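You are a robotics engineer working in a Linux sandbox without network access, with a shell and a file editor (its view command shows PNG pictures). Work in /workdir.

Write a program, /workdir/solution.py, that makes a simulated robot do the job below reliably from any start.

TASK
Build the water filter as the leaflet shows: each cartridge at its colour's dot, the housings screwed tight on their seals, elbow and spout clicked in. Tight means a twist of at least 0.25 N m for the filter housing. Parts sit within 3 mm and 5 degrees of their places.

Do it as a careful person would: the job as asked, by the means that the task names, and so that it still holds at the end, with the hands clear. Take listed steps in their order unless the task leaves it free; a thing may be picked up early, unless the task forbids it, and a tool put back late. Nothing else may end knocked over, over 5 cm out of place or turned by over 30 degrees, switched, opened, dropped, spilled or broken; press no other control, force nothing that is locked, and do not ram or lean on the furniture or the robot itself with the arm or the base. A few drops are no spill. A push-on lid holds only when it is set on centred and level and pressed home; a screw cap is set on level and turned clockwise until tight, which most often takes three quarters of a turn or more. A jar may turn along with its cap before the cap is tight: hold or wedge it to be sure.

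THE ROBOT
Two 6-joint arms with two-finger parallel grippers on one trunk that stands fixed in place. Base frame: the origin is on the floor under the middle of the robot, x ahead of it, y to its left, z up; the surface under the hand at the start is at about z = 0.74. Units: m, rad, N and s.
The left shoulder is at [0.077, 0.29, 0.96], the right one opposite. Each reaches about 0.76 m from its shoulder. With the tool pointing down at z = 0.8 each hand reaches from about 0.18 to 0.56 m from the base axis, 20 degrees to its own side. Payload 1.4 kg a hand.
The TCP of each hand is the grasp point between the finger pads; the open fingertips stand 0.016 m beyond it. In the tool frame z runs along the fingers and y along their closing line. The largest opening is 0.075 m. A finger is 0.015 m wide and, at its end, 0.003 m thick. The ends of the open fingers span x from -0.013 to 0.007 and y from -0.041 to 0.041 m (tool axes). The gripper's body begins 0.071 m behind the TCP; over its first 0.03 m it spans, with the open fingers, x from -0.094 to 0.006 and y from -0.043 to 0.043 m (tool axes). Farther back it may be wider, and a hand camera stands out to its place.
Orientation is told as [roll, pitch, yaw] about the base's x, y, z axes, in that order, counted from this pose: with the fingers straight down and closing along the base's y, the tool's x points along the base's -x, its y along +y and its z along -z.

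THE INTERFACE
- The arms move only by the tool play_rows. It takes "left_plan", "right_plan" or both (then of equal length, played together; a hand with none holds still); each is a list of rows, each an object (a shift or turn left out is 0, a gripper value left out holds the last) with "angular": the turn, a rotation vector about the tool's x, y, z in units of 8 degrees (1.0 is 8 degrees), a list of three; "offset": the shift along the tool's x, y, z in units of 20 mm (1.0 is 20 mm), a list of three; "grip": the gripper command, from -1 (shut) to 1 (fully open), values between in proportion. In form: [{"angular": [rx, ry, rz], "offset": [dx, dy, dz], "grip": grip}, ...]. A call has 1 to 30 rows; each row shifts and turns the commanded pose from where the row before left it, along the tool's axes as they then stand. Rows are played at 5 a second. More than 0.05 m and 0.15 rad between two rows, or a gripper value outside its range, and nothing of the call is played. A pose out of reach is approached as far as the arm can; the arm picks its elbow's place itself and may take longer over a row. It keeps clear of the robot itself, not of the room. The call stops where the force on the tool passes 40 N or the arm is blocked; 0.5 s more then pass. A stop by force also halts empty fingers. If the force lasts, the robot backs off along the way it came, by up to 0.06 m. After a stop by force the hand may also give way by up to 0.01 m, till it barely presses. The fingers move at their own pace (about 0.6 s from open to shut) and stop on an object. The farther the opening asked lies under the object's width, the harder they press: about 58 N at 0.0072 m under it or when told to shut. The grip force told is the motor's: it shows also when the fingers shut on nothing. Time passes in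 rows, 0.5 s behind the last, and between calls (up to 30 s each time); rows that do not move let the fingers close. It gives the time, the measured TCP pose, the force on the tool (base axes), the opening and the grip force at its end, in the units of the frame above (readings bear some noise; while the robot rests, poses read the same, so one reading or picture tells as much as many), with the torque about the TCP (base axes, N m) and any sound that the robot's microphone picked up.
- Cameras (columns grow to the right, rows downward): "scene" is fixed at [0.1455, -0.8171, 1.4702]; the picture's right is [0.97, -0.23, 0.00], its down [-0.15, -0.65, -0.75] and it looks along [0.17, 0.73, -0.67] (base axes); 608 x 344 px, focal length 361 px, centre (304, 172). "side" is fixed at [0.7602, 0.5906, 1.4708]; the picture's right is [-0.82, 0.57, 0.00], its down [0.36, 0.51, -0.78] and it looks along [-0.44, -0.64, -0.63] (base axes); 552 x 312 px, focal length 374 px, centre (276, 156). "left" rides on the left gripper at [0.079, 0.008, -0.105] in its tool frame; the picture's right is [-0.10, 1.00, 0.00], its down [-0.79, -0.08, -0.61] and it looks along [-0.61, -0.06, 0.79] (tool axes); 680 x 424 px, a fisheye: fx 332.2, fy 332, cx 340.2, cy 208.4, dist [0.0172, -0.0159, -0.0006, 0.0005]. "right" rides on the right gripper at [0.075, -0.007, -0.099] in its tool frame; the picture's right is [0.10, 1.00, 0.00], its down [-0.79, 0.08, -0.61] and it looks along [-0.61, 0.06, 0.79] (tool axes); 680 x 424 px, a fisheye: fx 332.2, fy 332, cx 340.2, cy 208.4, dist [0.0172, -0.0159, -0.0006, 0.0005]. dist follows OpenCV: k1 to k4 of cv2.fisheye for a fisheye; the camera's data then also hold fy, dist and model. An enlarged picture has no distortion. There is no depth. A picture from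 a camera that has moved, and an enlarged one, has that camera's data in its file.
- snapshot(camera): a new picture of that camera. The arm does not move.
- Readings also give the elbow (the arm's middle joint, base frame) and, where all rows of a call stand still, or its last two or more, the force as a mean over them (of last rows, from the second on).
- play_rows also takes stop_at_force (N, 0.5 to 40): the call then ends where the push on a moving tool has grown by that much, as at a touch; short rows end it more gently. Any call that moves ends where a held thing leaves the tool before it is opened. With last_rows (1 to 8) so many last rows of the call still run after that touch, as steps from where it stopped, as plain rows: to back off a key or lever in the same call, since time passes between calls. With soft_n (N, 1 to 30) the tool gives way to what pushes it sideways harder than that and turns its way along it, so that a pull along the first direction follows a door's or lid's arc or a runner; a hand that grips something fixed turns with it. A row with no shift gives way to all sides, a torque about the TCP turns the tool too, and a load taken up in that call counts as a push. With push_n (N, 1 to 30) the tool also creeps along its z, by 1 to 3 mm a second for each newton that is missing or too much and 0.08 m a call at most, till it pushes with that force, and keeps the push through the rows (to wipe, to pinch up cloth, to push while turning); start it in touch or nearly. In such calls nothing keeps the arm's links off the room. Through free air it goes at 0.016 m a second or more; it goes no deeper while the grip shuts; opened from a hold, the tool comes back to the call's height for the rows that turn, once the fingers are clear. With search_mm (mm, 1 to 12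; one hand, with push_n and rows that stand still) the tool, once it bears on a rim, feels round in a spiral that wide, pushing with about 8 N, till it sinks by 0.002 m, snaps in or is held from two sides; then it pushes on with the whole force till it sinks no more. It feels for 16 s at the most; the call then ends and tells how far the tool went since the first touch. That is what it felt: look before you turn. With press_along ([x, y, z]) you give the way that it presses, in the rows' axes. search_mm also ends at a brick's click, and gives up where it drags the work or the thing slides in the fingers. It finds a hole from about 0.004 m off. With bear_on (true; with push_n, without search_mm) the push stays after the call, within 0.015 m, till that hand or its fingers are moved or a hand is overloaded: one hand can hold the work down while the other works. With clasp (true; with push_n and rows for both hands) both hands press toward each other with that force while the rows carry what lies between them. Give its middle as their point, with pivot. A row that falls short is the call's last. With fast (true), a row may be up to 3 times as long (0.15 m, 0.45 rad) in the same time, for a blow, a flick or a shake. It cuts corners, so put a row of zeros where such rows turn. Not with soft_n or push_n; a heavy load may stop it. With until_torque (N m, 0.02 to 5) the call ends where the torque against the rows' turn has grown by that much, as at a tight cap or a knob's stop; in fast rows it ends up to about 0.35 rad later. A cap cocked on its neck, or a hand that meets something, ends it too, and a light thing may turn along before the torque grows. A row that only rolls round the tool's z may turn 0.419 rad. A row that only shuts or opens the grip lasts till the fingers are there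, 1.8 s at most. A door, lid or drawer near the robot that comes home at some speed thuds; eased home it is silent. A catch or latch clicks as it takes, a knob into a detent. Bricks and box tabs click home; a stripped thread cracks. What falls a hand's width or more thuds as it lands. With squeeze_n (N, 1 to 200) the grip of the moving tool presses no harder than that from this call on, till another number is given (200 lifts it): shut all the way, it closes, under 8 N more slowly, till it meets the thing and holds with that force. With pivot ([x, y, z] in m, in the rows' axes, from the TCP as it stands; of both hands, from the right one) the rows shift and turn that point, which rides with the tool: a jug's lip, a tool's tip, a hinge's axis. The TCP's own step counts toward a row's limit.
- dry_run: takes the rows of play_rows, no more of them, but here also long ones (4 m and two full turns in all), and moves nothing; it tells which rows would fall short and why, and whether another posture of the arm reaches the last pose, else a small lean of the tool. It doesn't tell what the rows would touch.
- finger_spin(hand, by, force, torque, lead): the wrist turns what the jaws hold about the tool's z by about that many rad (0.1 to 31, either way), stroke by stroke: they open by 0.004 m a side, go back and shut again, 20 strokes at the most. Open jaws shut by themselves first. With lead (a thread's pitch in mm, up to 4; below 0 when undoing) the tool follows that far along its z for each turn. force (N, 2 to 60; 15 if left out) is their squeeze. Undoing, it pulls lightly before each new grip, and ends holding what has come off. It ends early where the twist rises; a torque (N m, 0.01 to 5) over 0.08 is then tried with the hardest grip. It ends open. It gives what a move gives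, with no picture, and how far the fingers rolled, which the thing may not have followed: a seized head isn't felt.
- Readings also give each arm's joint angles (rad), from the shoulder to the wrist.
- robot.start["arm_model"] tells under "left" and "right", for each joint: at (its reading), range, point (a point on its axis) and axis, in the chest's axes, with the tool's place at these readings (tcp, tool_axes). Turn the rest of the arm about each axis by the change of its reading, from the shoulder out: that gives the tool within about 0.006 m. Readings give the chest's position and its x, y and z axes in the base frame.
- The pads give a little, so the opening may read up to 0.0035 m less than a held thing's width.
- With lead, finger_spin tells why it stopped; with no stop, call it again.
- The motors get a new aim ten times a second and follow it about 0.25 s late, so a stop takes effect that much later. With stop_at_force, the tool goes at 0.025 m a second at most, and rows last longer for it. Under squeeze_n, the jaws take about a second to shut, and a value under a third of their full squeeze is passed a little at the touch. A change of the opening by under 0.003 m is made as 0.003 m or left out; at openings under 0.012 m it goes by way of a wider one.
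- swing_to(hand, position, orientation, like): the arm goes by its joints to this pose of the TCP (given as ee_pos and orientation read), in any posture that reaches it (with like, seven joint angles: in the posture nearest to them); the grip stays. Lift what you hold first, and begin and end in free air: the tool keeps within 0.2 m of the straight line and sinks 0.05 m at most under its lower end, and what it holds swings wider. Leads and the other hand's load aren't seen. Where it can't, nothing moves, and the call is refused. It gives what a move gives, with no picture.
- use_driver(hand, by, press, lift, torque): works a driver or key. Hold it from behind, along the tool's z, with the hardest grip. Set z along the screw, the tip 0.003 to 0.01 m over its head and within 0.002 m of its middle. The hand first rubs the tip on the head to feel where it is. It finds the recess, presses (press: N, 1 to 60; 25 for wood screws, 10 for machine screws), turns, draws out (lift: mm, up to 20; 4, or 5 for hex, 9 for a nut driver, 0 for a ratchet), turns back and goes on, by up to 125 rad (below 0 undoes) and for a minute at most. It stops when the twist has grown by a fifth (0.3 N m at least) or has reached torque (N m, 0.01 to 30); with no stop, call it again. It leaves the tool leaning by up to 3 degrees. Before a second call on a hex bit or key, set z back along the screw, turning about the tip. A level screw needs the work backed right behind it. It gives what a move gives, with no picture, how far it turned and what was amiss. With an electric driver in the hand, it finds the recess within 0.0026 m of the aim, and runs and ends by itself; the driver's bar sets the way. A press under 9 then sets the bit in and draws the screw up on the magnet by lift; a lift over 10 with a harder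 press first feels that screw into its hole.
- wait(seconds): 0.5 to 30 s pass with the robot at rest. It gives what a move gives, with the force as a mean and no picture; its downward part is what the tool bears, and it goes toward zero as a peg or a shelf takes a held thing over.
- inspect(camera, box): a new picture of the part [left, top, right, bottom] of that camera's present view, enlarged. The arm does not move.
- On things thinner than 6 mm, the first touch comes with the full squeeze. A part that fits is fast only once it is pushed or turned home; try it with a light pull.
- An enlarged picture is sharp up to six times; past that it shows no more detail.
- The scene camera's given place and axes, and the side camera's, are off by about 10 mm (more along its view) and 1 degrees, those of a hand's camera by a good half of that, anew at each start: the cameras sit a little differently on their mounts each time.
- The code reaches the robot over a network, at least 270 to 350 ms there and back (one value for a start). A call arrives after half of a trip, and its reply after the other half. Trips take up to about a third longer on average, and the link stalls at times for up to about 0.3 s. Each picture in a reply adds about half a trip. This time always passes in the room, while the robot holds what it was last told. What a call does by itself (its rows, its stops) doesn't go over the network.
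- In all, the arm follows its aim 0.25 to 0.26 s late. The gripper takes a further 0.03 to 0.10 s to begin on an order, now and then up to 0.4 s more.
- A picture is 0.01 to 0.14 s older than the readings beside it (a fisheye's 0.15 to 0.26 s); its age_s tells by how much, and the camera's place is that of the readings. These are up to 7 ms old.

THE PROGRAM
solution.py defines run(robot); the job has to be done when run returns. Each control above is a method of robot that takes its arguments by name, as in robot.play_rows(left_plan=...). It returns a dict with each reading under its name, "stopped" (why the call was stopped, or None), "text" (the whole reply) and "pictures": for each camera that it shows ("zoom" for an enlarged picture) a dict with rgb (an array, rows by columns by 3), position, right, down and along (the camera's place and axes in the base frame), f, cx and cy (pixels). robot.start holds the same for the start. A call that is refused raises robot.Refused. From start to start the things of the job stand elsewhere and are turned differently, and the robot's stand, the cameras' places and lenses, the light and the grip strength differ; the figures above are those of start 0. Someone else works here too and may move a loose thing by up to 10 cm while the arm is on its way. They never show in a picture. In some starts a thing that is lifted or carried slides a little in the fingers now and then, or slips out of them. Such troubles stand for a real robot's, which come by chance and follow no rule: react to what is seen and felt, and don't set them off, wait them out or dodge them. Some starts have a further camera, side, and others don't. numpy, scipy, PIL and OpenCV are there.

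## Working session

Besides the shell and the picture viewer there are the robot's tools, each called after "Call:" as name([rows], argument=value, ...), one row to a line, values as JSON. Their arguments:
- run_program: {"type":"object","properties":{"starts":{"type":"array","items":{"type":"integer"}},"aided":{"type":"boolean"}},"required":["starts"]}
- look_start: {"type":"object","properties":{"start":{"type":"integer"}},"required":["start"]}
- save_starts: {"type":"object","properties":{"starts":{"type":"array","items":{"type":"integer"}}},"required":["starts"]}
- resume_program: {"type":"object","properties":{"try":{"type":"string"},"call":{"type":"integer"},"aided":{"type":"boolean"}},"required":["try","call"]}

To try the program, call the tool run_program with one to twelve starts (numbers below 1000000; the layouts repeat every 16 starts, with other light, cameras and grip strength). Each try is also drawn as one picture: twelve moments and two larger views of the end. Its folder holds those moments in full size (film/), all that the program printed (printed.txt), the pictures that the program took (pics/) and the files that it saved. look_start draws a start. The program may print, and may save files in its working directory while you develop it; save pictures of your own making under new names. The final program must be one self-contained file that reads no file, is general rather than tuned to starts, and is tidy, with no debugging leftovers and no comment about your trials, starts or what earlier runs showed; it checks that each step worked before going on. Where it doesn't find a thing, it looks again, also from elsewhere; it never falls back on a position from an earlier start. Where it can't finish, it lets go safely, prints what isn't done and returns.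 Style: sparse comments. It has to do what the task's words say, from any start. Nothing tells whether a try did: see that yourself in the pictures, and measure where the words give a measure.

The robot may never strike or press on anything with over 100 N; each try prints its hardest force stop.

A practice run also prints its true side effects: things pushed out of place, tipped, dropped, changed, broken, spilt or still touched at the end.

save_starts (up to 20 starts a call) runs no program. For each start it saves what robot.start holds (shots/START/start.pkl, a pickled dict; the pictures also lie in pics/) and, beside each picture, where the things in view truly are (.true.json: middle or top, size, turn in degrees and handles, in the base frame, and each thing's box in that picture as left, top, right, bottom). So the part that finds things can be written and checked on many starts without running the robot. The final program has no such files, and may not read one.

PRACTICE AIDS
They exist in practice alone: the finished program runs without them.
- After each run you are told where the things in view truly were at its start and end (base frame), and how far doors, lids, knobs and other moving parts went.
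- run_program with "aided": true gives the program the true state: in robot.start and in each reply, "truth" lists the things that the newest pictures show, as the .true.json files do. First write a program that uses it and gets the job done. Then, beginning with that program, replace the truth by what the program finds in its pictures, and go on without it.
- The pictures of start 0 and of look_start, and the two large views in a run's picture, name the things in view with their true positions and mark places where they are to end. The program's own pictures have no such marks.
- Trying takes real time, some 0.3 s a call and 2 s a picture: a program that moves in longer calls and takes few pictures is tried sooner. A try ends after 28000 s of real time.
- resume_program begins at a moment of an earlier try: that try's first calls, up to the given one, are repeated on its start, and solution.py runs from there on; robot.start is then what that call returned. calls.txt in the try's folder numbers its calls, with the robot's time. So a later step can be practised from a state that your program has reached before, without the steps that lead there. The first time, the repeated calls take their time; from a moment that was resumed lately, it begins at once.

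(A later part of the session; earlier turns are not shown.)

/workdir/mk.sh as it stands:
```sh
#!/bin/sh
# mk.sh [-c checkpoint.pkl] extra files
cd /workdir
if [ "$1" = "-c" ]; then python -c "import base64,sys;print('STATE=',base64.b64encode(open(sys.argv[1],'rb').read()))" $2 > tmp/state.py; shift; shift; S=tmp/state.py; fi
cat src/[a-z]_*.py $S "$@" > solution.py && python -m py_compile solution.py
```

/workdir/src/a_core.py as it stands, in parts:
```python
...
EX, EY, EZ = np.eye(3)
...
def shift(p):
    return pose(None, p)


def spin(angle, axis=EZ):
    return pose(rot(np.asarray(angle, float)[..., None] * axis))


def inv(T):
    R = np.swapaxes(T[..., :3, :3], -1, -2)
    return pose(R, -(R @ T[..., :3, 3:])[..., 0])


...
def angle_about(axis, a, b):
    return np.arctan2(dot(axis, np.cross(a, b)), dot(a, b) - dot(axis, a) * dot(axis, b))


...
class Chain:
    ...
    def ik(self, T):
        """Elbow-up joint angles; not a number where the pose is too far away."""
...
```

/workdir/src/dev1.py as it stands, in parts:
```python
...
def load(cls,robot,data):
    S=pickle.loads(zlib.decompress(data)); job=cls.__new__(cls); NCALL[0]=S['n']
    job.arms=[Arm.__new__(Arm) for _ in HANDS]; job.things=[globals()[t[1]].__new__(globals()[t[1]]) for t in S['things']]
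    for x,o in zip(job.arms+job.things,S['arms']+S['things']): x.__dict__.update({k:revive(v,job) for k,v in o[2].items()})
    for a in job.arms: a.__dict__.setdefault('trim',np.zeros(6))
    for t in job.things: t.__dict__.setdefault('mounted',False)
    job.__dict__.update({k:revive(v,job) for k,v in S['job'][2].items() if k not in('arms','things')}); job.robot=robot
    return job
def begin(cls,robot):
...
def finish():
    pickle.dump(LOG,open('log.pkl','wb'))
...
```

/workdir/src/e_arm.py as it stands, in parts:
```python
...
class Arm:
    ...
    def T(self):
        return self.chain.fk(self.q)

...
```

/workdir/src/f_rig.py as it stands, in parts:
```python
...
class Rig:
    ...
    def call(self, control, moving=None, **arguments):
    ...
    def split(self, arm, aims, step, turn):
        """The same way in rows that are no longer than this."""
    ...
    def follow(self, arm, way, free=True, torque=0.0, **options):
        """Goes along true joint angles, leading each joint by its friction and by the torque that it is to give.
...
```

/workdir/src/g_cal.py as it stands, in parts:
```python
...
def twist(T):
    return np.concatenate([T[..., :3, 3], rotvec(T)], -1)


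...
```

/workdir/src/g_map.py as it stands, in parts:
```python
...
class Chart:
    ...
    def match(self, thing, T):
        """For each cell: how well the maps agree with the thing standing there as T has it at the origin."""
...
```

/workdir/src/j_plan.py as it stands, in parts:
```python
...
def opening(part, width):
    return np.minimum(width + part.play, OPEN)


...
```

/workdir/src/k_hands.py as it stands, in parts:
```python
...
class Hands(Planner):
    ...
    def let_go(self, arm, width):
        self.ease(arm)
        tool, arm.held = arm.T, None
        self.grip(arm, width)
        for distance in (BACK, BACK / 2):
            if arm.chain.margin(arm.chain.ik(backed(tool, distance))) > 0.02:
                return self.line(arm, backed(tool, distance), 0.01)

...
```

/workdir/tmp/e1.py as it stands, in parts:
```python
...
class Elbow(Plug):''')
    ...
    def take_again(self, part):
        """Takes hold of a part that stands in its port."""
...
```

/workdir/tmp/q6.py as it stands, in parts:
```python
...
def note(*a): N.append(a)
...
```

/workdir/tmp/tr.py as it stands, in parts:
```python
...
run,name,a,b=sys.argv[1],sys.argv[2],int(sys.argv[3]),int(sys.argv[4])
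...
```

```bash
cd /workdir && cp -r src tmp/src_bak5 && for d in runs/049_start*; do echo "== $d"; grep -E "strength|SOUND.*(snap|click)|TROUBLE" $d/note.txt | cut -c1-110 | grep -v SOUND; grep -B1 -A1 -E "SOUND.*(snap)" $d/note.txt | grep "] snap" | cut -c1-60; done 2>&1 | head -150; cat tmp/q8.py; cat tmp/lib.py; cat tmp/ed.py
```

```text
== runs/049_start49
[639] strength 14.42725390497748 21.144499606022425
[725] strength 22.014106385574255 34
[646] snap 18.0 [ 0.1732  0.1    -1.    ] [ 2.9136  0.9736 -
[647] snap 20.0 [ 0.2598  0.15   -1.    ] [  2.0479   1.8037
[732] snap 18 [ 0.  0. -1.] [ 0.1345 -1.6322 -0.6621 -4.2689
[733] snap 20 [ 0.  0. -1.] [ 0.5654 -1.1849 -1.8376 -3.5924
== runs/049_start50
[582] TROUBLE fit_housing Short('the left arm fell short') 
[597] TROUBLE fit_housing Short('the left arm fell short') 
[612] TROUBLE fit_housing Short('the left arm fell short') 
[627] TROUBLE fit_housing Short('the left arm fell short') 
[790] strength 22.564607757513087 34
[851] strength 8.152554065566612 10.554542253083499
[864] TROUBLE plug_in Trouble('the spout did not snap in') 
[874] strength 20.57254741406277 28.814230365668706
[794] snap 12 [ 0.  0. -1.] [ 1.4397 -0.3187  0.7742 -2.805 
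[795] snap 14 [ 0.  0. -1.] [ 1.8705 -0.5192  0.4717 -3.2178
[880] snap 16.0 [ 0.  0. -1.] [-0.3914  0.3273 -1.1457  5.73
[881] snap 18.0 [ 0.  0. -1.] [-1.0989 -0.5622 -1.8668  0.60
== runs/049_start54
[265] TROUBLE fit_housing Short('the left arm fell short') 
[470] TROUBLE fit_housing Lost('the housing is not where it was') 
[670] strength 25.47644046584697 34
[729] strength 8.542281858831306 11.361041785381312
[742] TROUBLE plug_in Trouble('the spout did not snap in') 
[752] strength 15.170330816414209 17.311528735666403
[767] TROUBLE plug_in Trouble('the spout did not snap in') 
[778] strength 15.271928042918956 17.480121183874967
[795] TROUBLE plug_in Lost('the spout is not where it was') 
[868] strength 11.562403664424224 14.702654177012896
[882] TROUBLE plug_in Trouble('the spout did not snap in') 
[894] strength 11.454132113579488 14.59282702652327
[673] snap 10 [ 0.  0. -1.] [ 0.3378 -0.4117  1.3319  1.6043
[674] snap 12 [ 0.  0. -1.] [ 0.8063 -0.2443  0.2858  1.1142
[899] snap 14.0 [ 0.2598 -0.15   -1.    ] [0.7919 3.52   1.2
[900] snap 14.6 [ 0.2598 -0.15   -1.    ] [-0.861   5.6582 -
== runs/049_start55
[581] strength 23.050440567271483 34
[641] strength 8.174044980080476 10.73582910881389
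[654] TROUBLE plug_in Trouble('the spout did not snap in') 
[662] strength 37.96673565661817 34
[584] snap 10 [ 0.  0. -1.] [-0.0109  0.5072  0.4704 -0.1311
[585] snap 12 [ 0.  0. -1.] [-0.1826  0.6086 -0.1957  0.9847
[670] snap 20 [ 0.  0. -1.] [-0.9624  0.4648  0.8296  0.3879
[671] snap 22 [ 0.  0. -1.] [-0.7679  0.156   0.0642 -4.161 
== runs/049_start57
[680] strength 28.732923777714337 33.799039404202105
[735] strength 26.20072542305498 34
[685] snap 14.0 [ 0.  0. -1.] [ 1.5694 -0.9134 -0.4081 -1.83
[686] snap 16.0 [ 0.  0. -1.] [ 1.4588 -0.7579 -1.4055 -0.31
[742] snap 18 [ 0.  0. -1.] [ 0.3908  0.5275 -0.5312  1.8863
[743] snap 20 [ 0.  0. -1.] [ 0.6135  1.4829 -1.5839  4.7131
== runs/049_start59
[656] strength 10.965939335604856 14.318385605491606
[718] strength 18.439929345107664 27.898332198341524
[661] snap 14.0 [ 0.2598 -0.15   -1.    ] [ 3.5308 -1.5936 -
[662] snap 14.3 [ 0.2598 -0.15   -1.    ] [ 3.0142 -1.6909 -
[726] snap 20.0 [ 0.0866  0.05   -1.    ] [  0.5237  -1.6463
[727] snap 22.0 [ 0.1732  0.1    -1.    ] [ 3.2859 -2.1763 -
== runs/049_start60
[743] strength 13.75967918436645 18.963205623310206
[808] TROUBLE plug_in Trouble('the spout did not go down on its seat') 
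[827] strength 16.74305519214193 25.052354981898482
[749] snap 16.0 [ 0.1732  0.1    -1.    ] [ 4.1416  1.941   
[750] snap 18.0 [ 0.2598  0.15   -1.    ] [ 3.7985  2.5433  
[835] snap 20.0 [ 0.2  0.  -1. ] [ 0.4081 -0.5278 -0.2679 -7
[836] snap 22.0 [ 0.2  0.  -1. ] [ 0.205  -0.1797 -1.0828 -5
== runs/049_start61
[619] TROUBLE plug_in Trouble('the elbow did not go down on its seat') 
[638] strength 23.501244027556627 30.646857041255885
[701] strength 9.525158526464176 12.914689417367308
[643] snap 14.0 [ 0.  0. -1.] [ 0.4694 -0.5724 -0.9707 -3.26
[644] snap 16.0 [ 0.  0. -1.] [ 0.3041 -1.1561 -1.0661 -0.91
[705] snap 12.0 [ 0.15   -0.2598 -1.    ] [ 2.7334  0.4452  
[706] snap 12.9 [ 0.15   -0.2598 -1.    ] [  6.3496   0.8054
== runs/049_start62
[622] strength 24.696152579284888 30.732766735952413
[684] strength 16.933353092150707 23.22002122590583
[720] TROUBLE plug_in Lost('the base is not where it was') 
[745] TROUBLE plug_in Lost('the base is not where it was') 
[627] snap 14.0 [ 0.  0. -1.] [-0.3254 -0.5985 -0.7718 -1.55
[628] snap 16.0 [ 0.  0. -1.] [-0.3392 -0.6837 -2.5129 -0.53
[693] snap 22.0 [ 0.3  0.  -1. ] [ 0.7657 -1.7957  0.4154 -4
[694] snap 23.2 [ 0.3  0.  -1. ] [  0.7526  -2.9694  -2.4867
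== runs/049_start64
[755] strength 14.395438424964302 19.703626406433987
[795] strength 9.399365934221004 12.972234103859877
[809] TROUBLE plug_in Trouble('the spout did not snap in') 
[817] strength 14.246829888598958 20.284547967556286
[760] snap 14.0 [ 0.  0. -1.] [ 5.1733 -1.7269 -3.2191  0.73
[761] snap 16.0 [ 0.1732 -0.1    -1.    ] [ 3.6794 -1.9381 -
[823] snap 16.0 [ 0.1  0.  -1. ] [-3.6287 -0.4169 -3.2714  1
[824] snap 18.0 [ 0.2  0.  -1. ] [ -1.0712   1.7176  -4.102 
== runs/049_start67
[557] TROUBLE plug_in Lost('the elbow is not where it was') 
[624] strength 16.491067355346296 20.59686479828023
[646] TROUBLE plug_in Lost('the spout slipped out of the fingers') 
[703] strength 15.945987440622941 18.126657819424654
[629] snap 14.0 [ 0.  0. -1.] [ 3.4402 -0.5883  0.4638  1.64
[630] snap 16.0 [ 0.  0. -1.] [ 2.9528 -0.7941 -0.8535 -0.87
[710] snap 18.0 [ 0.2598 -0.15   -1.    ] [-0.8033  0.1624 -
[711] snap 18.1 [ 0.2598 -0.15   -1.    ] [-2.4312 -0.1454 -
== runs/049_start68
[626] strength 27.28170129971462 34
[695] strength 8.920277441793806 12.010423913196233
[637] snap 26 [ 0.  0. -1.] [-0.554   3.9932 -5.9818 11.8206
[638] snap 28 [ 0.0866 -0.05   -1.    ] [-0.1454  3.7471 -6.
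[701] snap 12.0 [ 0.2598 -0.15   -1.    ] [ 3.4378  2.5636 -
[702] snap 12.0 [ 0.2598 -0.15   -1.    ] [ 4.2046  2.473  -
exec(open('/workdir/tmp/lib.py').read())
N=[]
def note(*a): N.append(a)
Seal.play=float(sys.argv[1])
for r in RUNS:
    if int(r[-2:]) not in (16,17,18,19,21,30,31): continue
    c=offline(r,Job); B=c.base.T; line=r[-2:]
    N.clear(); c.choose(c.seals,shift(SEATS[[1,0,2]]+EZ*.03)); line+=' '+str(N[0][1]).replace(' ','')
    print(line,flush=True)
import pickle,glob,json,time,sys
exec(''.join(open('/workdir/src/'+f).read() for f in sorted(__import__('os').listdir('/workdir/src')) if f[1]=='_'))
np.set_printoptions(precision=4,suppress=True,linewidth=200)
def draw(fit,sc=1.0,ims=None):
    out=[]
    for k,(view,place,rows,uv,n) in enumerate(fit.outlines()):
        im=cv2.resize(view.rgb[:,:,::-1].copy(),None,fx=sc,fy=sc,interpolation=cv2.INTER_CUBIC) if ims is None else ims[k]
        if len(rows):
          d,g=best_edges(*edge_peaks(view,uv,n,rows,2*view.zoom**.5),0,2*view.zoom**.5)
          for p,dd,gg in zip(uv,d,g):
            cv2.circle(im,tuple(int(round(((a+.5)*sc-.5)*4)) for a in p),5,(0,255,0) if abs(dd)<1.2 and gg>0.25 else (0,0,255),-1,cv2.LINE_AA,2)
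        out.append(im)
    return out
def mont(ims,cols=2,name='tmp/m.png',sc=1):
    h=max(i.shape[0] for i in ims); w=max(i.shape[1] for i in ims)
    ims=[cv2.copyMakeBorder(i,0,h-i.shape[0],0,w-i.shape[1],0) for i in ims]
    while len(ims)%cols: ims.append(ims[0]*0)
    m=np.vstack([np.hstack(ims[i:i+cols]) for i in range(0,len(ims),cols)])
    cv2.imwrite(name,cv2.resize(m,None,fx=sc,fy=sc,interpolation=cv2.INTER_AREA))
def toolT(d,h): return pose(Rotation.from_euler('xyz',d[h+'_orientation']).as_matrix()@DOWN,d[h+'_ee_pos'])

def oldviews(run,arms):
    out=[]
    for l in pickle.load(open(run+'/log.pkl','rb'))['log']:
        if l['cam'] not in HANDS: continue
        a=arms[HANDS.index(l['cam'])]; a.read(l['read']); v=View(l['pic']); v.arm,v.reading,v.width,v.tag,v.truth=a,a.reading.copy(),a.width,l['tag'],l['truth']; out.append(v)
    return out
def unpack(d,arms):
    v=View.__new__(View); v.__dict__.update(d); v.rgb=cv2.imdecode(d['rgb'],1); v.arm=arms[HANDS.index(d['arm'])]
    v.blocked=np.full((v.h,v.w),9.,np.float16); v.sense=getattr(v,'sense',np.zeros(6))
    block_gripper(v,inv(v.arm.mount),v.width); return v
def survey(run):
    D=pickle.load(open(run+'/survey.pkl','rb')); arms=[Arm(h,D['start']) for h in HANDS]
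    th={}
    for ts in D['truth']:
        for t in ts or []: th[t['name'],tuple(t['centre'])]=t
    return arms,[unpack(d,arms) for d in D['views']],list(th.values()),D

def calibrated(run):
    import os
    arms,V,th,D=survey(run); f=run+'/cal2.pkl'
    if not os.path.exists(f):
        for a in arms: fit_mount(a,[v for v in V if v.arm is a][:6])
        for v in V: v.T=camera_pose(v)
        c=Cell.__new__(Cell); c.arms=arms; S={}; B=c.learn(V,S,D['B']); B=c.learn(V,S,B)
        pickle.dump(([(a.offset,a.flex,a.mount,a.chain.__dict__,a.fingers) for a in arms],B),open(f,'wb'))
    C,B=pickle.load(open(f,'rb'))
    for a,c in zip(arms,C):
        a.offset,a.flex,a.mount,_,a.fingers=c; a.chain=Chain.__new__(Chain); a.chain.__dict__.update(c[3])
    for v in V: v.T=camera_pose(v); v.blocked[:]=9; block_gripper(v,inv(v.arm.mount),v.width)
    b=[t for t in th if 'base' in t['name']][0]; G=B@inv(pose(rot(EZ*np.radians(b['yaw'])),b['centre'][:2]+[.74]))
    for t in th: t['p']=apply(G,t['centre']); t['a']=np.radians(t['yaw'])+np.arctan2(G[1,0],G[0,0])
    return arms,V,th,B

def offline(run,cls=None):
    """a planner with things placed from the survey pictures (cached)"""
    import os
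    arms,V,th,B=calibrated(run); D=pickle.load(open(run+'/survey.pkl','rb'))
    class R: start=D['start']
    c=(cls or Planner)(R); c.left,c.right=c.arms=arms; c.base.T=B; f=run+'/things.pkl'
    for a in arms: a.reading=c.parked(a); a.width=OPEN
    if not os.path.exists(f):
        c.close_looks=lambda *a:V; c.scan=lambda *a:[]
        try: c.search(V)
        except Trouble as e: print(e)
        dots = apply(B, SEATS * [1, 0, 0] + [0, DOT_Y, PLATE[2]])
        print(run,colour_names([colour_at(V, d + ball_ring(0, 0.004, 0, 5)[:, :3]) for d in dots]),end=' ')
        sh=colour_names([colour_at(V, apply(k.T, ball_ring(0.085, 0.0135, 0, 8)[:, :3])) for k in c.cartridges])
        for k,s in zip(c.cartridges,sh): k.name=s+' '+k.name
        for t in c.things[1:]:
            if t.T is not None:
                m=apply(t.T,t.middle if t is not c.leaflet else [.0965,0,0]); print(round(1000*min(norm((m-u['p'])[:2]) for u in th if t.name.split()[0] in u['name'])),end=' ')
        print(flush=True)
        pickle.dump([(t.name,t.T) for t in c.things],open(f,'wb'))
    for t,(n,T) in zip(c.things,pickle.load(open(f,'rb'))): t.name,t.T=n,T
    c.unseen=[]
    return c
RUNS=sorted(glob.glob('runs/009_start*'))+sorted(glob.glob('runs/010_start*'))
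def zooms(f):
    D=pickle.load(open(f,'rb')); A=[type('A',(),dict(mount=D['mount'][h],name=h)) for h in HANDS]
    return [unpack(d,A) for d in D['views']],D
NOFILE=1
exec(open('/workdir/src/dev1.py').read())
def note(*a): print(*a)
def ck(f,cls=None): return load(cls or globals().get('Job',Hands),None,open(f,'rb').read())
def ck_at(run,n):
    """state at call n: the checkpoint before it, with the arms as the log has them"""
    f=[x for x in sorted(glob.glob(run+'/ck*')) if int(x[-8:-4])<=n][-1]; c=ck(f)
    for l in pickle.load(open(run+'/log.pkl','rb')):
        if l['n']>n: break
        if 'left_ee_pos' in l['r']:
            for a in c.arms: a.read(l['r'])
        if 'aim' in l: a=getattr(c,l['arm']); a.aim=l['aim']; a.trim=np.zeros(6)
    NCALL[0]=n; return c
def keep(c,name):
    import os
    save(c); os.replace(f'ck{NCALL[0]:04d}.pkl',name)
def views_from(run,c,a,b,kinds=('snapshot',)):
    """the hand pictures of calls a..b, posed with c's calibration"""
    from PIL import Image
    files=sorted(f for f in glob.glob(run+'/pics/*.png') if not f.split('/')[-1].startswith('000')); out=[]; k=0
    sense={h:np.zeros(6) for h in HANDS}; last={}
    keepstate=[(x.reading,x.width,x.trim,x.torque) for x in c.arms]
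    for l in pickle.load(open(run+'/log.pkl','rb')):
        if l['name'] not in('snapshot','inspect'): continue
        f=files[k]; k+=1
        if not(a<=l['n']<=b) or l['name'] not in kinds or l['k']['camera'] not in HANDS: continue
        pic=json.load(open(f[:-4]+'.json')); pic['rgb']=np.array(Image.open(f).convert('RGB'))
        for x in c.arms: x.trim=np.zeros(6); x.torque=np.zeros(6)
        arm=getattr(c,l['k']['camera']); v=View(pic)
        rd=LASTREAD(run,l['n'])
        for x in c.arms: x.read(rd)
        v.arm,v.reading,v.sense,v.width,v.n,v.truth=arm,arm.reading,np.zeros(6),arm.width,l['n'],l['r'].get('truth')
        v.T=camera_pose(v); block_trunk(v); block_gripper(v,inv(arm.mount),arm.width); o=c.other(arm); block_gripper(v,inv(v.T)@o.T,o.width)
        P,R=o.balls(o.q,load=np.zeros((0,4))); block_balls(v,P[R>.014],R[R>.014]); out.append(v)
    for x,s in zip(c.arms,keepstate): x.reading,x.width,x.trim,x.torque=s
    return out
_L={}
def LASTREAD(run,n):
    if run not in _L: _L[run]=pickle.load(open(run+'/log.pkl','rb'))
    return [l['r'] for l in _L[run] if l['n']<=n and 'left_ee_pos' in l['r']][-1]
def sub(f,a,b):
    f='/workdir/src/'+f; s=open(f).read(); assert s.count(a)==1,(f,a,s.count(a)); open(f,'w').write(s.replace(a,b))
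def cut(f,a,b,new):
    """replace from a up to (not including) b; b None: to the end"""
    f='/workdir/src/'+f; s=open(f).read(); assert s.count(a)==1,(f,a,s.count(a)); i=s.index(a); j=len(s) if b is None else s.index(b,i+1); open(f,'w').write(s[:i]+new+s[j:])
```

```bash
cd /workdir && python - <<'E'
import glob,re,collections,numpy as np
D=collections.defaultdict(list)
for f in glob.glob('runs/049_start*/note.txt'):
    for l in open(f):
        m=re.match(r'\[(\d+)\] gauge (?:\w+ )?(seal|cartridge|housing|elbow|spout) ([\d.]+) (\d+)',l)
        if m: D['gauge '+m[2]].append((float(m[3])*min(1,int(m[4])/30),f[14:16],m[1]))
        m=re.match(r'\[(\d+)\] on base (?:\w+ )?(seal|cartridge|housing|elbow|spout) \[(.*?)\] (\d+)',l)
        if m: D['on '+m[2]].append((max(map(float,m[3].split(','))),f[14:16],m[1]))
        m=re.match(r'\[(\d+)\] pick (?:\w+ )?(seal|cartridge|housing|elbow|spout) \w+ ([\d.]+)',l)
        if m: D['pick '+m[2]].append((float(m[3]),f[14:16],m[1]))
        m=re.match(r'\[(\d+)\] base ([\d.]+)',l)
        if m: D['base'].append((float(m[2]),f[14:16],m[1]))
for k,v in sorted(D.items()):
    v.sort(); print(k,len(v),'med',v[len(v)//2][0],' '.join(f'{a:.2f}@{b}:{c}' for a,b,c in v[:8]))
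E
sed -n 1,60p tmp/q6.py; cat tmp/n.sh; sh tmp/n.sh runs/049_start54 745 800 150
```

```text
base 413 med 0.8 0.13@62:745 0.18@62:720 0.51@54:793 0.55@62:818 0.57@62:815 0.60@62:672 0.61@62:700 0.62@62:154
gauge cartridge 80 med 0.78 0.55@59:183 0.59@61:199 0.61@55:214 0.61@62:247 0.63@59:217 0.64@64:195 0.66@68:222 0.66@64:239
gauge elbow 82 med 0.77 0.13@67:588 0.13@67:596 0.20@62:585 0.20@62:591 0.23@59:617 0.23@59:623 0.27@57:648 0.27@61:587
gauge housing 135 med 0.71 0.49@54:257 0.50@61:263 0.51@49:289 0.53@54:271 0.54@54:263 0.54@55:368 0.55@67:485 0.58@55:468
gauge seal 81 med 0.73 0.52@67:65 0.53@59:90 0.53@64:123 0.56@64:149 0.57@57:54 0.58@61:138 0.60@60:102 0.60@62:99
gauge spout 71 med 0.73 0.33@62:665 0.35@62:662 0.53@60:801 0.54@60:780 0.56@49:700 0.56@60:773 0.57@49:717 0.57@57:709
on cartridge 36 med 0.79 0.66@55:236 0.66@64:211 0.68@49:277 0.68@61:214 0.68@64:278 0.70@49:241 0.71@59:232 0.73@57:314
on elbow 14 med 0.72 0.57@57:693 0.59@67:636 0.60@49:684 0.61@49:670 0.69@61:651 0.71@50:801 0.72@49:653 0.72@55:591
on housing 36 med 0.63 0.52@54:374 0.54@55:442 0.55@59:369 0.55@59:606 0.56@64:711 0.58@57:437 0.58@64:584 0.58@67:552
on seal 69 med 0.63 0.34@50:135 0.43@50:137 0.49@55:83 0.52@57:153 0.52@62:149 0.53@64:165 0.55@49:136 0.55@55:96
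on spout 23 med 0.66 0.21@54:795 0.24@54:793 0.27@62:818 0.30@62:815 0.39@62:702 0.43@62:700 0.57@54:767 0.61@54:882
pick cartridge 36 med 0.79 0.50@59:171 0.52@64:215 0.56@55:240 0.60@62:231 0.63@49:179 0.63@49:245 0.66@49:212 0.67@60:208
pick elbow 13 med 0.85 0.00@67:557 0.81@50:743 0.81@61:571 0.82@49:585 0.85@55:540 0.85@57:635 0.85@68:589 0.86@54:631
pick housing 37 med 0.71 0.13@54:470 0.47@61:258 0.56@55:270 0.59@55:359 0.61@49:281 0.61@55:446 0.61@57:441 0.63@57:318
pick seal 36 med 0.91 0.53@62:127 0.72@54:104 0.78@49:140 0.81@59:78 0.81@67:128 0.82@64:110 0.82@68:85 0.85@54:46
pick spout 14 med 0.66 0.43@61:655 0.54@67:642 0.58@54:685 0.58@67:670 0.59@59:675 0.60@49:688 0.60@64:771 0.66@62:639
exec(open('/workdir/tmp/lib.py').read())
N=[]
def note(*a): N.append(a)
for r in RUNS:
    c=offline(r,Job); B=c.base.T; line=r[-2:]
    N.clear(); c.choose(c.seals,shift(SEATS[[1,0,2]]+EZ*.03)); line+=' '+str(N[0][1]).replace(' ','')
    for k in range(3):
        c.seals[k].T=B@shift(SEATS[k]+EZ*.03); c.cartridges[k].T=B@shift(SEATS[k]+EZ*BOSS_TOP); c.housings[k].T=B@shift(SEATS[k]+EZ*.034)
    for p in (c.elbow,c.spout):
        try: c.best_pick(p,c.ends(p,p.seat)); line+=' ok'
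        except Trouble as e: line+=' NO'
        p.T=B@p.seat; a,g,w=c.best_push(p); line+=' %.0f'%a.strength(a.chain.ik(p.T@g),p.T[:3,3])
    print(line,flush=True)
#!/bin/sh
# n.sh run from to [width]
grep -vE "\] (base|sink)" runs/$1/note.txt | awk -F'[][]' -v a=$2 -v b=$3 '$2>=a && $2<=b' | sed -E 's/ +/ /g; s/([0-9]\.[0-9]{2})[0-9]+/\1/g' | cut -c1-${4:-170}grep: runs/runs/049_start54/note.txt: No such file or directory
```

```bash
cd /workdir && sh tmp/n.sh 049_start54 745 800 150; sh tmp/n.sh 049_start67 570 612 130; ls runs/049_start54/ck*
```

```text
[745] aim 0.47 102 [-0.25 -1.41 -0.56 4.38 0.21 -0.13 ]
[751] seize [-0.10 0.35 -1.67 -3.28 0.04 -2.01] 0.01 0.01
[752] strength 15.17 17.31
[753] snap 6.0 [ 0. 0. -1.] [ 0.45 -1.36 -0.96 -0.19 -19.63 3.20] [-10.3 1.2 6.5]
[754] snap 8.0 [ 0. 0. -1.] [ -1.41 -0.96 -1.51 2.63 -12.61 5.30] [ 9.8 -2.5 6.4]
[755] snap 10.0 [ 0. 0. -1.] [-3.59 -1.52 -2.37 0.08 3.00 2.73] [ 9.6 -3.8 8.7]
[756] snap 12.0 [ 0. 0. -1.] [-3.74 -2.19 -3.09 -0.89 4.15 -1.49] [ 4.2 -2. 9.7]
[757] snap 14.0 [ 0. 0. -1.] [-3.70 -1.66 -2.71 0.47 0.89 -0.01] [ 3. -2. 14.6]
[758] snap 16.0 [ 0.17 0.1 -1. ] [-4.11 -1.61 -2.96 1.69 -0.72 2.05] [-0.2 -4.4 15.8]
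[759] snap 17.3 [ 0.25 0.15 -1. ] [ -2.92 -1.94 -4.18 8.99 -17.33 1.56] [-9.1 -1.1 16.6]
[760] snap 17.3 [ 0.25 0.15 -1. ] [ -2.96 -1.84 -5.02 7.72 -13.39 2.86] [-12.4 -0.4 18.8]
[761] snap 17.3 [ 0.25 0.15 -1. ] [ -3.19 -1.88 -6.11 7.42 -12.14 3.59] [-14.3 0. 19.4]
[767] on base spout [0.56, 0.57, 0.43, 0.35, 0.37, 0.38] 239 [152.00 8.12 31.12 5.31 -6.75 5.74]
[767] TROUBLE plug_in Trouble('the spout did not snap in') 
[770] aim 0.36 97 [ 0.80 -1.24 -0.87 3.37 7.54 13.56]
[777] seize [ 0.76 0.06 0.56 0.33 -0.57 1.63 ] 0.01 0.01
[778] strength 15.27 17.48
[779] snap 6.0 [ 0. 0. -1.] [-1.38 -0.83 -0.79 -0.60 5.83 -1.73] [-4.7 0.6 7.4]
[780] snap 8.0 [ 0. 0. -1.] [-1.79 -0.70 -1.06 0.39 2.78 0.86] [-7. -1.5 9.2]
[781] snap 10.0 [ 0. 0. -1.] [-2.32 -0.60 -1.49 -0.12 10.46 -2.28] [ 6.5 -2.2 9.9]
[782] snap 12.0 [ 0. 0. -1.] [-2.46 -0.98 -1.59 -0.37 9.98 -1.17] [-4.7 -2.5 13.2]
[783] snap 14.0 [ 0. 0. -1.] [-1.90 -1.10 -2.28 1.52 4.02 -3.78] [ 7.1 -3.1 10.2]
[784] snap 16.0 [ 0.17 0.1 -1. ] [-1.46 -0.66 -2.31 2.86 -3.56 -0.38] [-5.8 -2.2 17.3]
[785] snap 17.5 [ 0.25 0.15 -1. ] [ -2.63 -1.17 -3.35 6.93 -10.11 3.87] [ 2.6 -2.2 16.6]
[786] snap 17.5 [ 0.25 0.15 -1. ] [ -3.32 -1.45 -4.60 9.10 -11.70 4.54] [-9.4 -0.8 18.1]
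[787] snap 17.5 [ 0.25 0.15 -1. ] [ -3.70 -1.67 -5.35 6.30 -11.56 5.34] [-14.4 -1.3 18.6]
[793] on base spout [0.24, 0.23, 0.24, 0.17, 0.19, 0.15] 250 [151.99 7.91 31.35 4.85 12.79 15.35]
[795] on base spout [0.21, 0.21, 0.21, 0.16, 0.19, 0.17] 383 [152.06 7.98 30.82 -17.03 13.44 -25.90]
[795] TROUBLE plug_in Lost('the spout is not where it was') 
[577] look over elbow 0.0 [0. 0. 0. 0. 0. 0.]
[577] look over spout 0.5 [ 0.52 0.00 -0.65 -0. -5.03 -0.05]
[577] found elbow 0.91 [ 0.49 -0.40 0.74 ]
[580] pick elbow right 0.86 [-0.80 -0.01 0. ]
[586] seize [-1.59 0.09 -1.23 1.75 -1.45 -0.77] 0.00 0.01
[588] gauge first 1.0 4
[588] gauge elbow 1.0 4 [-1.17 0.03 -0.29 5.81 3.42 2.47] [ 0. 0. 0. 0. 0. 0. 0. -0. 0.]
[591] gauge elbow 0.83 42 [-0.76 -0.05 -0.56 -8.72 17.31 1.18] [ 0. 0. 0. 0.07 -0.19 0.24 0.16 0.11 -0.03]
[591] hand over elbow right
[596] gauge first 0.67 6
[596] gauge elbow 0.67 6 [-0.47 -0.03 -0.02 2.47 8.42 -0.35] [ 0. 0. 0. -0. -0. 0. 0. -0. -0.]
[598] gauge elbow 0.69 60 [-1.15 0.03 0.59 5.59 -4.10 1.70] [ 0. 0. 0. 0.10 0.35 -0.03 -0.00 0.05 -0.10]
[601] gauge elbow 0.84 53 [ 0.18 0.03 0.62 -2.41 -7.32 0.98] [ 0. 0. 0. 0.06 0.15 -0.02 0.06 0.03 -0.08]
[604] seize [-0.45 0.80 -0.02 -0.88 -4.22 0.77 ] 0.01 0.01
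[607] gauge elbow 0.82 33 [-0.73 0.07 -0.52 0.65 -5.76 3.15 ] [ 0. 0. 0. -0. -0. 0. -0. 0. -0.]
runs/049_start54/ck0042.pkl
runs/049_start54/ck0072.pkl
runs/049_start54/ck0100.pkl
runs/049_start54/ck0144.pkl
runs/049_start54/ck0177.pkl
runs/049_start54/ck0210.pkl
runs/049_start54/ck0244.pkl
runs/049_start54/ck0375.pkl
runs/049_start54/ck0465.pkl
runs/049_start54/ck0628.pkl
runs/049_start54/ck0681.pkl
runs/049_start54/ck0907.pkl
```

```bash
cd /workdir && cat tmp/tr.py; python - <<'E'
import glob,re,pickle,numpy as np
for d in sorted(glob.glob('runs/049_start*')):
    L=pickle.load(open(d+'/log.pkl','rb'))
    for l in open(d+'/note.txt'):
        m=re.match(r'\[(\d+)\] on base (elbow|spout) \[(.*?)\] (\d+) \[(.*?)\]',l)
        if m:
            n=int(m[1]); x=np.array(m[5].split(),float)
            th=[t for e in L if n-4<=e['n']<=n for t in e['r'].get('truth') or []]
            p=[t for t in th if m[2] in t['name']]; b=[t for t in th if 'base' in t['name']]
            from scipy.spatial.transform import Rotation as R
            M=R.from_rotvec(x[3:]/1e3).as_matrix(); yaw=np.degrees(np.arctan2(M[1,0],M[0,0]))
            if m[2]=='elbow': yaw=(yaw+360)%360-180
            print(d[-2:],n,m[2],max(map(float,m[3].split(','))),m[4],'meas %.1f'%yaw,'true',(p[-1]['yaw']-b[-1]['yaw']) if p and b else None, x[:3].round(1), p[-1]['centre'][2] if p else '')
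E
```

```text
import pickle,sys,numpy as np
run,name,a,b=sys.argv[1],sys.argv[2],int(sys.argv[3]),int(sys.argv[4])
last=None
for l in pickle.load(open('runs/'+run+'/log.pkl','rb')):
    if a<=l['n']<=b and l['name'] in('inspect','snapshot'):
        t=[(np.round(np.array(x['centre'])*1e3).astype(int).tolist(),x.get('yaw')) for x in l['r'].get('truth') or [] if name in x['name']]
        if t and t!=last: print(l['n'],l['k'].get('camera'),t); last=t
49 653 elbow 0.72 104 meas 3.5 true 4.0 [-152.     8.    30.5] 0.794
49 670 elbow 0.61 98 meas 3.1 true 4.0 [-152.1    8.    30.5] 0.794
49 684 elbow 0.6 99 meas 2.7 true 4.0 [-151.9    8.    30.6] 0.794
49 739 spout 0.67 168 meas -1.9 true -1.0 [152.3   8.   30.5] 0.865
50 801 elbow 0.71 105 meas 1.4 true 2.0 [-152.1    8.1   30.7] 0.794
50 864 spout 0.68 256 meas -1.9 true -2.0 [151.9   7.9  30.6] 0.866
50 888 spout 0.67 222 meas -0.1 true 0.0 [151.9   8.1  28.5] 0.865
54 680 elbow 0.77 90 meas 0.2 true 0.0 [-151.9    8.    30.8] 0.794
54 742 spout 0.75 259 meas -0.4 true 0.0 [151.9   8.   31.1] 0.866
54 767 spout 0.57 239 meas 0.3 true 0.0 [152.    8.1  31.1] 0.866
54 793 spout 0.24 250 meas 0.9 true 208.0 [152.    7.9  31.4] 0.788
54 795 spout 0.21 383 meas -1.5 true 256.0 [152.1   8.   30.8] 0.788
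54 882 spout 0.61 222 meas 1.4 true 2.0 [151.9   8.4  29.8] 0.866
54 906 spout 0.65 209 meas 1.9 true 2.0 [151.6   8.1  28.3] 0.865
55 591 elbow 0.72 93 meas -1.1 true 0.0 [-151.9    8.    30.4] 0.794
55 654 spout 0.68 259 meas -1.0 true -2.0 [152.    7.9  30.5] 0.866
55 679 spout 0.61 256 meas -0.3 true -1.0 [151.9   8.   29.9] 0.865
57 693 elbow 0.57 113 meas -0.1 true 0.0 [-151.9    8.    30.3] 0.794
57 750 spout 0.77 225 meas -1.5 true -1.0 [151.8   7.7  30.7] 0.865
59 669 elbow 0.77 107 meas -0.7 true 0.0 [-152.     8.    30.4] 0.794
59 734 spout 0.7 247 meas -0.1 true 0.0 [152.1   8.3  31.2] 0.865
60 756 elbow 0.78 107 meas 1.8 true 2.0 [-152.1    8.1   30.6] 0.794
60 842 spout 0.67 159 meas -1.1 true -1.0 [151.9   7.9  29.4] 0.865
61 651 elbow 0.69 98 meas -2.0 true -2.0 [-152.     7.9   30.4] 0.794
61 713 spout 0.67 261 meas 0.7 true 1.0 [151.9   8.   29.5] 0.865
62 635 elbow 0.8 91 meas -0.4 true -1.0 [-151.9    8.    30.4] 0.794
62 700 spout 0.43 165 meas 12.6 true -275.0 [152.   8.  31.] 0.866
62 702 spout 0.39 241 meas 22.2 true -274.0 [152.    8.   31.2] 0.866
62 815 spout 0.3 231 meas -4.3 true -281.0 [152.1   7.9  32.3] 0.747
62 818 spout 0.27 361 meas 8.0 true -281.0 [152.    8.   35.6] 0.747
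64 767 elbow 0.75 101 meas -2.7 true -3.0 [-151.9    8.    30.7] 0.794
64 809 spout 0.66 258 meas 1.2 true 1.0 [152.2   7.8  30.8] 0.866
64 830 spout 0.66 249 meas -0.4 true -1.0 [152.1   7.8  30. ] 0.865
67 636 elbow 0.59 100 meas 1.3 true 0.0 [-152.1    8.    30.6] 0.794
67 719 spout 0.67 254 meas -0.7 true -1.0 [152.1   7.9  30.1] 0.865
68 644 elbow 0.73 98 meas 0.4 true 1.0 [-152.     8.    30.7] 0.794
68 709 spout 0.75 255 meas 1.5 true 1.0 [151.9   7.9  30.9] 0.865
```

```bash
cd /workdir && sh tmp/n.sh 049_start49 625 690 150; python tmp/tr.py 049_start49 elbow 620 690;  python tmp/tr.py 049_start49 base 620 690; ls runs/049_start49/ck*
```

```text
[628] gauge elbow 0.7 99 [-1.63 0.47 0.56 4.73 -6.18 18.78] [-1.12 0.57 -1.20 -0.16 1.03 -1.02 -0.49 0.75 0.21]
[639] left 0.5
[639] strength 14.42 21.14
[640] snap 6.0 [ 0. 0. -1.] [ 0.95 -0.29 -0.73 -6.54 1.25 -2.18] [ 0.3 -1.1 6.8]
[641] snap 8.0 [ 0. 0. -1.] [ 3.39 1.61 -2.17 5.64 -8.80 -0.11] [ 2.7 -0.5 10.8]
[642] snap 10.0 [ 0. 0. -1.] [ 3.45 0.29 -3.03 -6.89 -4.57 5.27] [-2.5 0.3 9.4]
[643] snap 12.0 [ 0. 0. -1.] [ 3.48 0.10 -4.11 -2.07 -6.31 5.22] [-1.8 0.6 10.8]
[644] snap 14.0 [ 0. 0. -1.] [ 3.82 0.54 -4.51 -0.03 -8.52 5.96] [ 1. 0.5 15.9]
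[645] snap 16.0 [ 0.08 0.05 -1. ] [ 4.07 1.06 -4.59 1.41 -8.65 4.87] [-3.2 0.3 18. ]
[646] snap 18.0 [ 0.17 0.1 -1. ] [ 2.91 0.97 -5.42 -5.18 -4.99 8.63] [-7.4 -2.3 18.5]
[647] SOUND heard: snap ['stopped', 'text', 'time_s', 'chest position', 'chest axes', 'heard', 'truth', 'pictures']
[647] snap 20.0 [ 0.25 0.15 -1. ] [ 2.04 1.80 -5.47 1.80 -10.31 10.70] [-4.1 -1.9 17.3]
[653] on base elbow [0.71, 0.71, 0.72, 0.71, 0.38, 0.72] 104 [ -152.04 8.00 30.52 8.27 3.44 -3080.57]
[656] aim 0.68 58 [ 0.37 -1.76 0.17 -1.42 -0.63 5.41]
[663] seize [ 0.26 0.58 -1.01 0.75 1.43 -0.99 ] 0.01 0.01
[670] on base elbow [0.61, 0.61, 0.61, 0.61, 0.3, 0.6] 98 [ -152.10 7.95 30.49 -3.19 -2.33 -3087.63]
[673] aim 0.69 57 [ 0.49 -0.19 1.02 -0.76 -0.37 6.98]
[677] seize [ 0.73 0.41 -0.36 -0.63 7.37 4.91] 0.01 0.01
[684] on base elbow [0.59, 0.59, 0.6, 0.58, 0.33, 0.59] 99 [ -151.93 8.00 30.60 8.31 7.65 -3093.86]
[685] DONE elbow [('blue inlet elb', [-160.0, 7.9, 54.0], 135.0, [0.03, 0.01, 0.04])]
[685] CHECKPOINT
[688] pick spout right 0.6 [-1.08 -0.98 0. ]
622 right [([382, 23, 1036], -44.0)]
626 right [([567, -99, 819], 131.0)]
651 right [([566, -101, 794], 135.0)]
682 right [([567, -100, 794], 135.0)]
622 right [([467, 25, 770], 131.0)]
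668 right [([468, 26, 770], 131.0)]
runs/049_start49/ck0043.pkl
runs/049_start49/ck0096.pkl
runs/049_start49/ck0137.pkl
runs/049_start49/ck0175.pkl
runs/049_start49/ck0209.pkl
runs/049_start49/ck0242.pkl
runs/049_start49/ck0278.pkl
runs/049_start49/ck0372.pkl
runs/049_start49/ck0492.pkl
runs/049_start49/ck0582.pkl
runs/049_start49/ck0685.pkl
runs/049_start49/ck0740.pkl
```

```bash
cd /workdir && cat > exp11.py <<'E'
def run(robot):
    c=begin(Job,robot)
    try:
        part=c.elbow; part.done=False
        arm=c.take_again(part); note('grasp',arm.grasp,arm.width)
        axis, arm.held = shift(part.T[:3, 3]), None
        T0=arm.T
        for a in (-0.04,-0.08,-0.12,-0.18,-0.25,-0.1,0.0,0.1,0.2,0.0):
            c.follow(arm, arm.chain.ik(axis @ spin(np.array([a,a])) @ inv(axis) @ T0), False)
            note(a,'hand',angle_about(EZ,T0[:3,1],arm.T[:3,1]),twist(inv(axis)@arm.T@inv(T0)@axis)*1e3,arm.moment,arm.width)
            th=c.call('snapshot',camera='scene').get('truth')
            note([(t['name'][:12],t['centre'],t['yaw']) for t in th if 'elbow' in t['name'] or 'base' in t['name']])
        c.let_go(arm,opening(part,arm.span))
    except Exception:
        note(traceback.format_exc()); print('EXC')
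    finish()
E
sh mk.sh -c runs/049_start49/ck0685.pkl src/dev1.py exp11.py
```

```text
(no output)
```

Call:
resume_program(try="runs/049_start49", call=685, aided=true)

```text
start 49: the program ran to its end; ended at 1435 s after 27 calls; force stops 0; side effects: filter elbow is still touched; picture: runs/052_start49/film.png
truly, at the start (base frame, m): water filter base middle [0.469, 0.025, 0.77], turned 131.0 degrees; red seal middle [0.258, 0.098, 0.751], turned -91.0 degrees; white filter cartridge middle [0.223, -0.382, 0.789], turned 133.0 degrees; red seal middle [0.256, 0.008, 0.751], turned -91.0 degrees; black filter cartridge middle [0.316, -0.201, 0.789], turned 120.0 degrees; red seal middle [0.255, -0.082, 0.751], turned -91.0 degrees; green filter cartridge middle [0.31, -0.397, 0.789], turned -3.0 degrees; filter housing middle [0.241, 0.23, 0.769], turned -35.0 degrees; filter housing middle [0.273, 0.408, 0.769], turned 39.0 degrees; filter housing middle [0.485, 0.29, 0.769], turned 146.0 degrees; swan-neck spout middle [0.493, -0.259, 0.747], turned -86.0 degrees; blue inlet elbow middle [0.407, -0.403, 0.748], turned -104.0 degrees; wooden rest middle [0.256, 0.008, 0.744], turned -91.0 degrees; tall plate hoop middle [0.39, -0.812, 0.798], turned -90.0 degrees; leaflet middle [0.745, 0.02, 0.873], turned -91.0 degrees; low plate hoop middle [0.39, -0.847, 0.782], turned -90.0 degrees
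truly, at the end (base frame, m): water filter base middle [0.468, 0.026, 0.77], turned 131.0 degrees; red seal middle [0.402, 0.09, 0.772], turned -57.0 degrees; white filter cartridge middle [0.522, -0.049, 0.835], turned 3.0 degrees; red seal middle [0.523, -0.049, 0.772], turned 25.0 degrees; black filter cartridge middle [0.463, 0.021, 0.835], turned -150.0 degrees; red seal middle [0.463, 0.021, 0.772], turned -142.0 degrees; green filter cartridge middle [0.402, 0.09, 0.835], turned -83.0 degrees; filter housing middle [0.522, -0.049, 0.832], turned -137.0 degrees; filter housing middle [0.402, 0.09, 0.832], turned 105.0 degrees; filter housing middle [0.462, 0.021, 0.832], turned -166.0 degrees; swan-neck spout middle [0.493, -0.259, 0.747], turned -86.0 degrees; blue inlet elbow middle [0.567, -0.1, 0.794], turned 135.0 degrees; leaflet middle [0.745, 0.02, 0.873], turned -91.0 degrees; wooden rest middle [0.255, 0.008, 0.744], turned -91.0 degrees
EXC
```

```bash
cd /workdir && sh tmp/n.sh 052_start49 0 9999 200; tail -12 runs/052_start49/note.txt | cut -c1-160
```

```text
[688] aim 0.63 57 [ 0.80 -0.18 1.21 -3.65 -2.05 8.05]
[695] seize [ 0.49 1.35 -1.16 -6.57 1.38 -3.33] 0.01 0.01
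[696] grasp [[-0.93 0. -0.34 0.01]
[697] -0.04 hand -0.01 [ 0.93 0.38 0.32 1.89 -16.04 -17.26] [-0.07 0.19 0.52] 0.01
[698] [('water filter', [0.46, 0.02, 0.77], 131.0), ('blue inlet e', [0.56, -0.1, 0.79], 135.0)]
[699] -0.08 hand -0.02 [ 1.48 0.38 0.06 4.76 -33.91 -36.27] [-0.1 0.14 0.73] 0.01
[700] [('water filter', [0.46, 0.02, 0.77], 131.0), ('blue inlet e', [0.56, -0.1, 0.79], 135.0)]
[701] -0.12 hand -0.04 [ 2.09 0.05 -0.29 -3.26 -48.40 -64.51] [-0.18 0.05 0.76] 0.01
[702] [('water filter', [0.46, 0.02, 0.77], 131.0), ('blue inlet e', [0.56, -0.1, 0.79], 135.0)]
[703] -0.18 hand -0.08 [ 2.97 -0.12 -0.36 -8.38 -61.31 -110.24] [-0.32 0.02 0.98] 0.01
[704] [('water filter', [0.46, 0.02, 0.77], 131.0), ('blue inlet e', [0.56, -0.1, 0.79], 135.0)]
[705] -0.25 hand -0.13 [ 3.77 -0.28 -0.65 -8.55 -71.11 -170.93] [-0.36 -0.05 0.98] 0.01
[706] [('water filter', [0.46, 0.02, 0.77], 131.0), ('blue inlet e', [0.56, -0.1, 0.79], 135.0)]
[707] -0.1 hand -0.03 [ 1.23 -1.00 -1.28 -23.76 -43.73 -59.89] [-0.2 -0.53 0.16] 0.01
[708] [('water filter', [0.46, 0.02, 0.77], 131.0), ('blue inlet e', [0.56, -0.1, 0.79], 135.0)]
[709] 0.0 hand 0.01 [ -0.24 -0.84 -0.72 -10.54 -5.95 6.87] [-0.01 -0.31 -0.11] 0.01
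[710] [('water filter', [0.46, 0.02, 0.77], 131.0), ('blue inlet e', [0.56, -0.1, 0.79], 135.0)]
[711] 0.1 hand 0.06 [ 10.77 2.54 11.36 11.56 -22.00 60.19 ] [ 0.02 -0.11 -0.54] 0.01
[712] [('water filter', [0.46, 0.02, 0.77], 131.0), ('blue inlet e', [0.56, -0.1, 0.79], 135.0)]
[712] Traceback (most recent call last):
[709] 0.0 hand 0.013559564920399201 [ -0.2429  -0.8431  -0.7263 -10.5412  -5.9579   6.8783] [-0.01 -0.31 -0.11] 0.0145
[710] [('water filter', [0.468, 0.026, 0.77], 131.0), ('blue inlet e', [0.567, -0.1, 0.794], 135.0)]
[711] 0.1 hand 0.06451221031640286 [ 10.7738   2.5493  11.3664  11.5619 -22.0072  60.199 ] [ 0.02 -0.11 -0.54] 0.0147
[712] [('water filter', [0.468, 0.026, 0.77], 131.0), ('blue inlet e', [0.567, -0.1, 0.794], 135.0)]
[712] Traceback (most recent call last):
  File "solution.py", line 2879, in run
    c.follow(arm, arm.chain.ik(axis @ spin(np.array([a,a])) @ inv(axis) @ T0), False)
    ~~~~~~~~^^^^^^^^^^^^^^^^^^^^^^^^^^^^^^^^^^^^^^^^^^^^^^^^^^^^^^^^^^^^^^^^^^^^^^^^^
  File "solution.py", line 1301, in follow
    raise Trouble(f'a pose is out of reach of the {arm.name} arm')
<run_path>.Trouble: a pose is out of reach of the right arm
```

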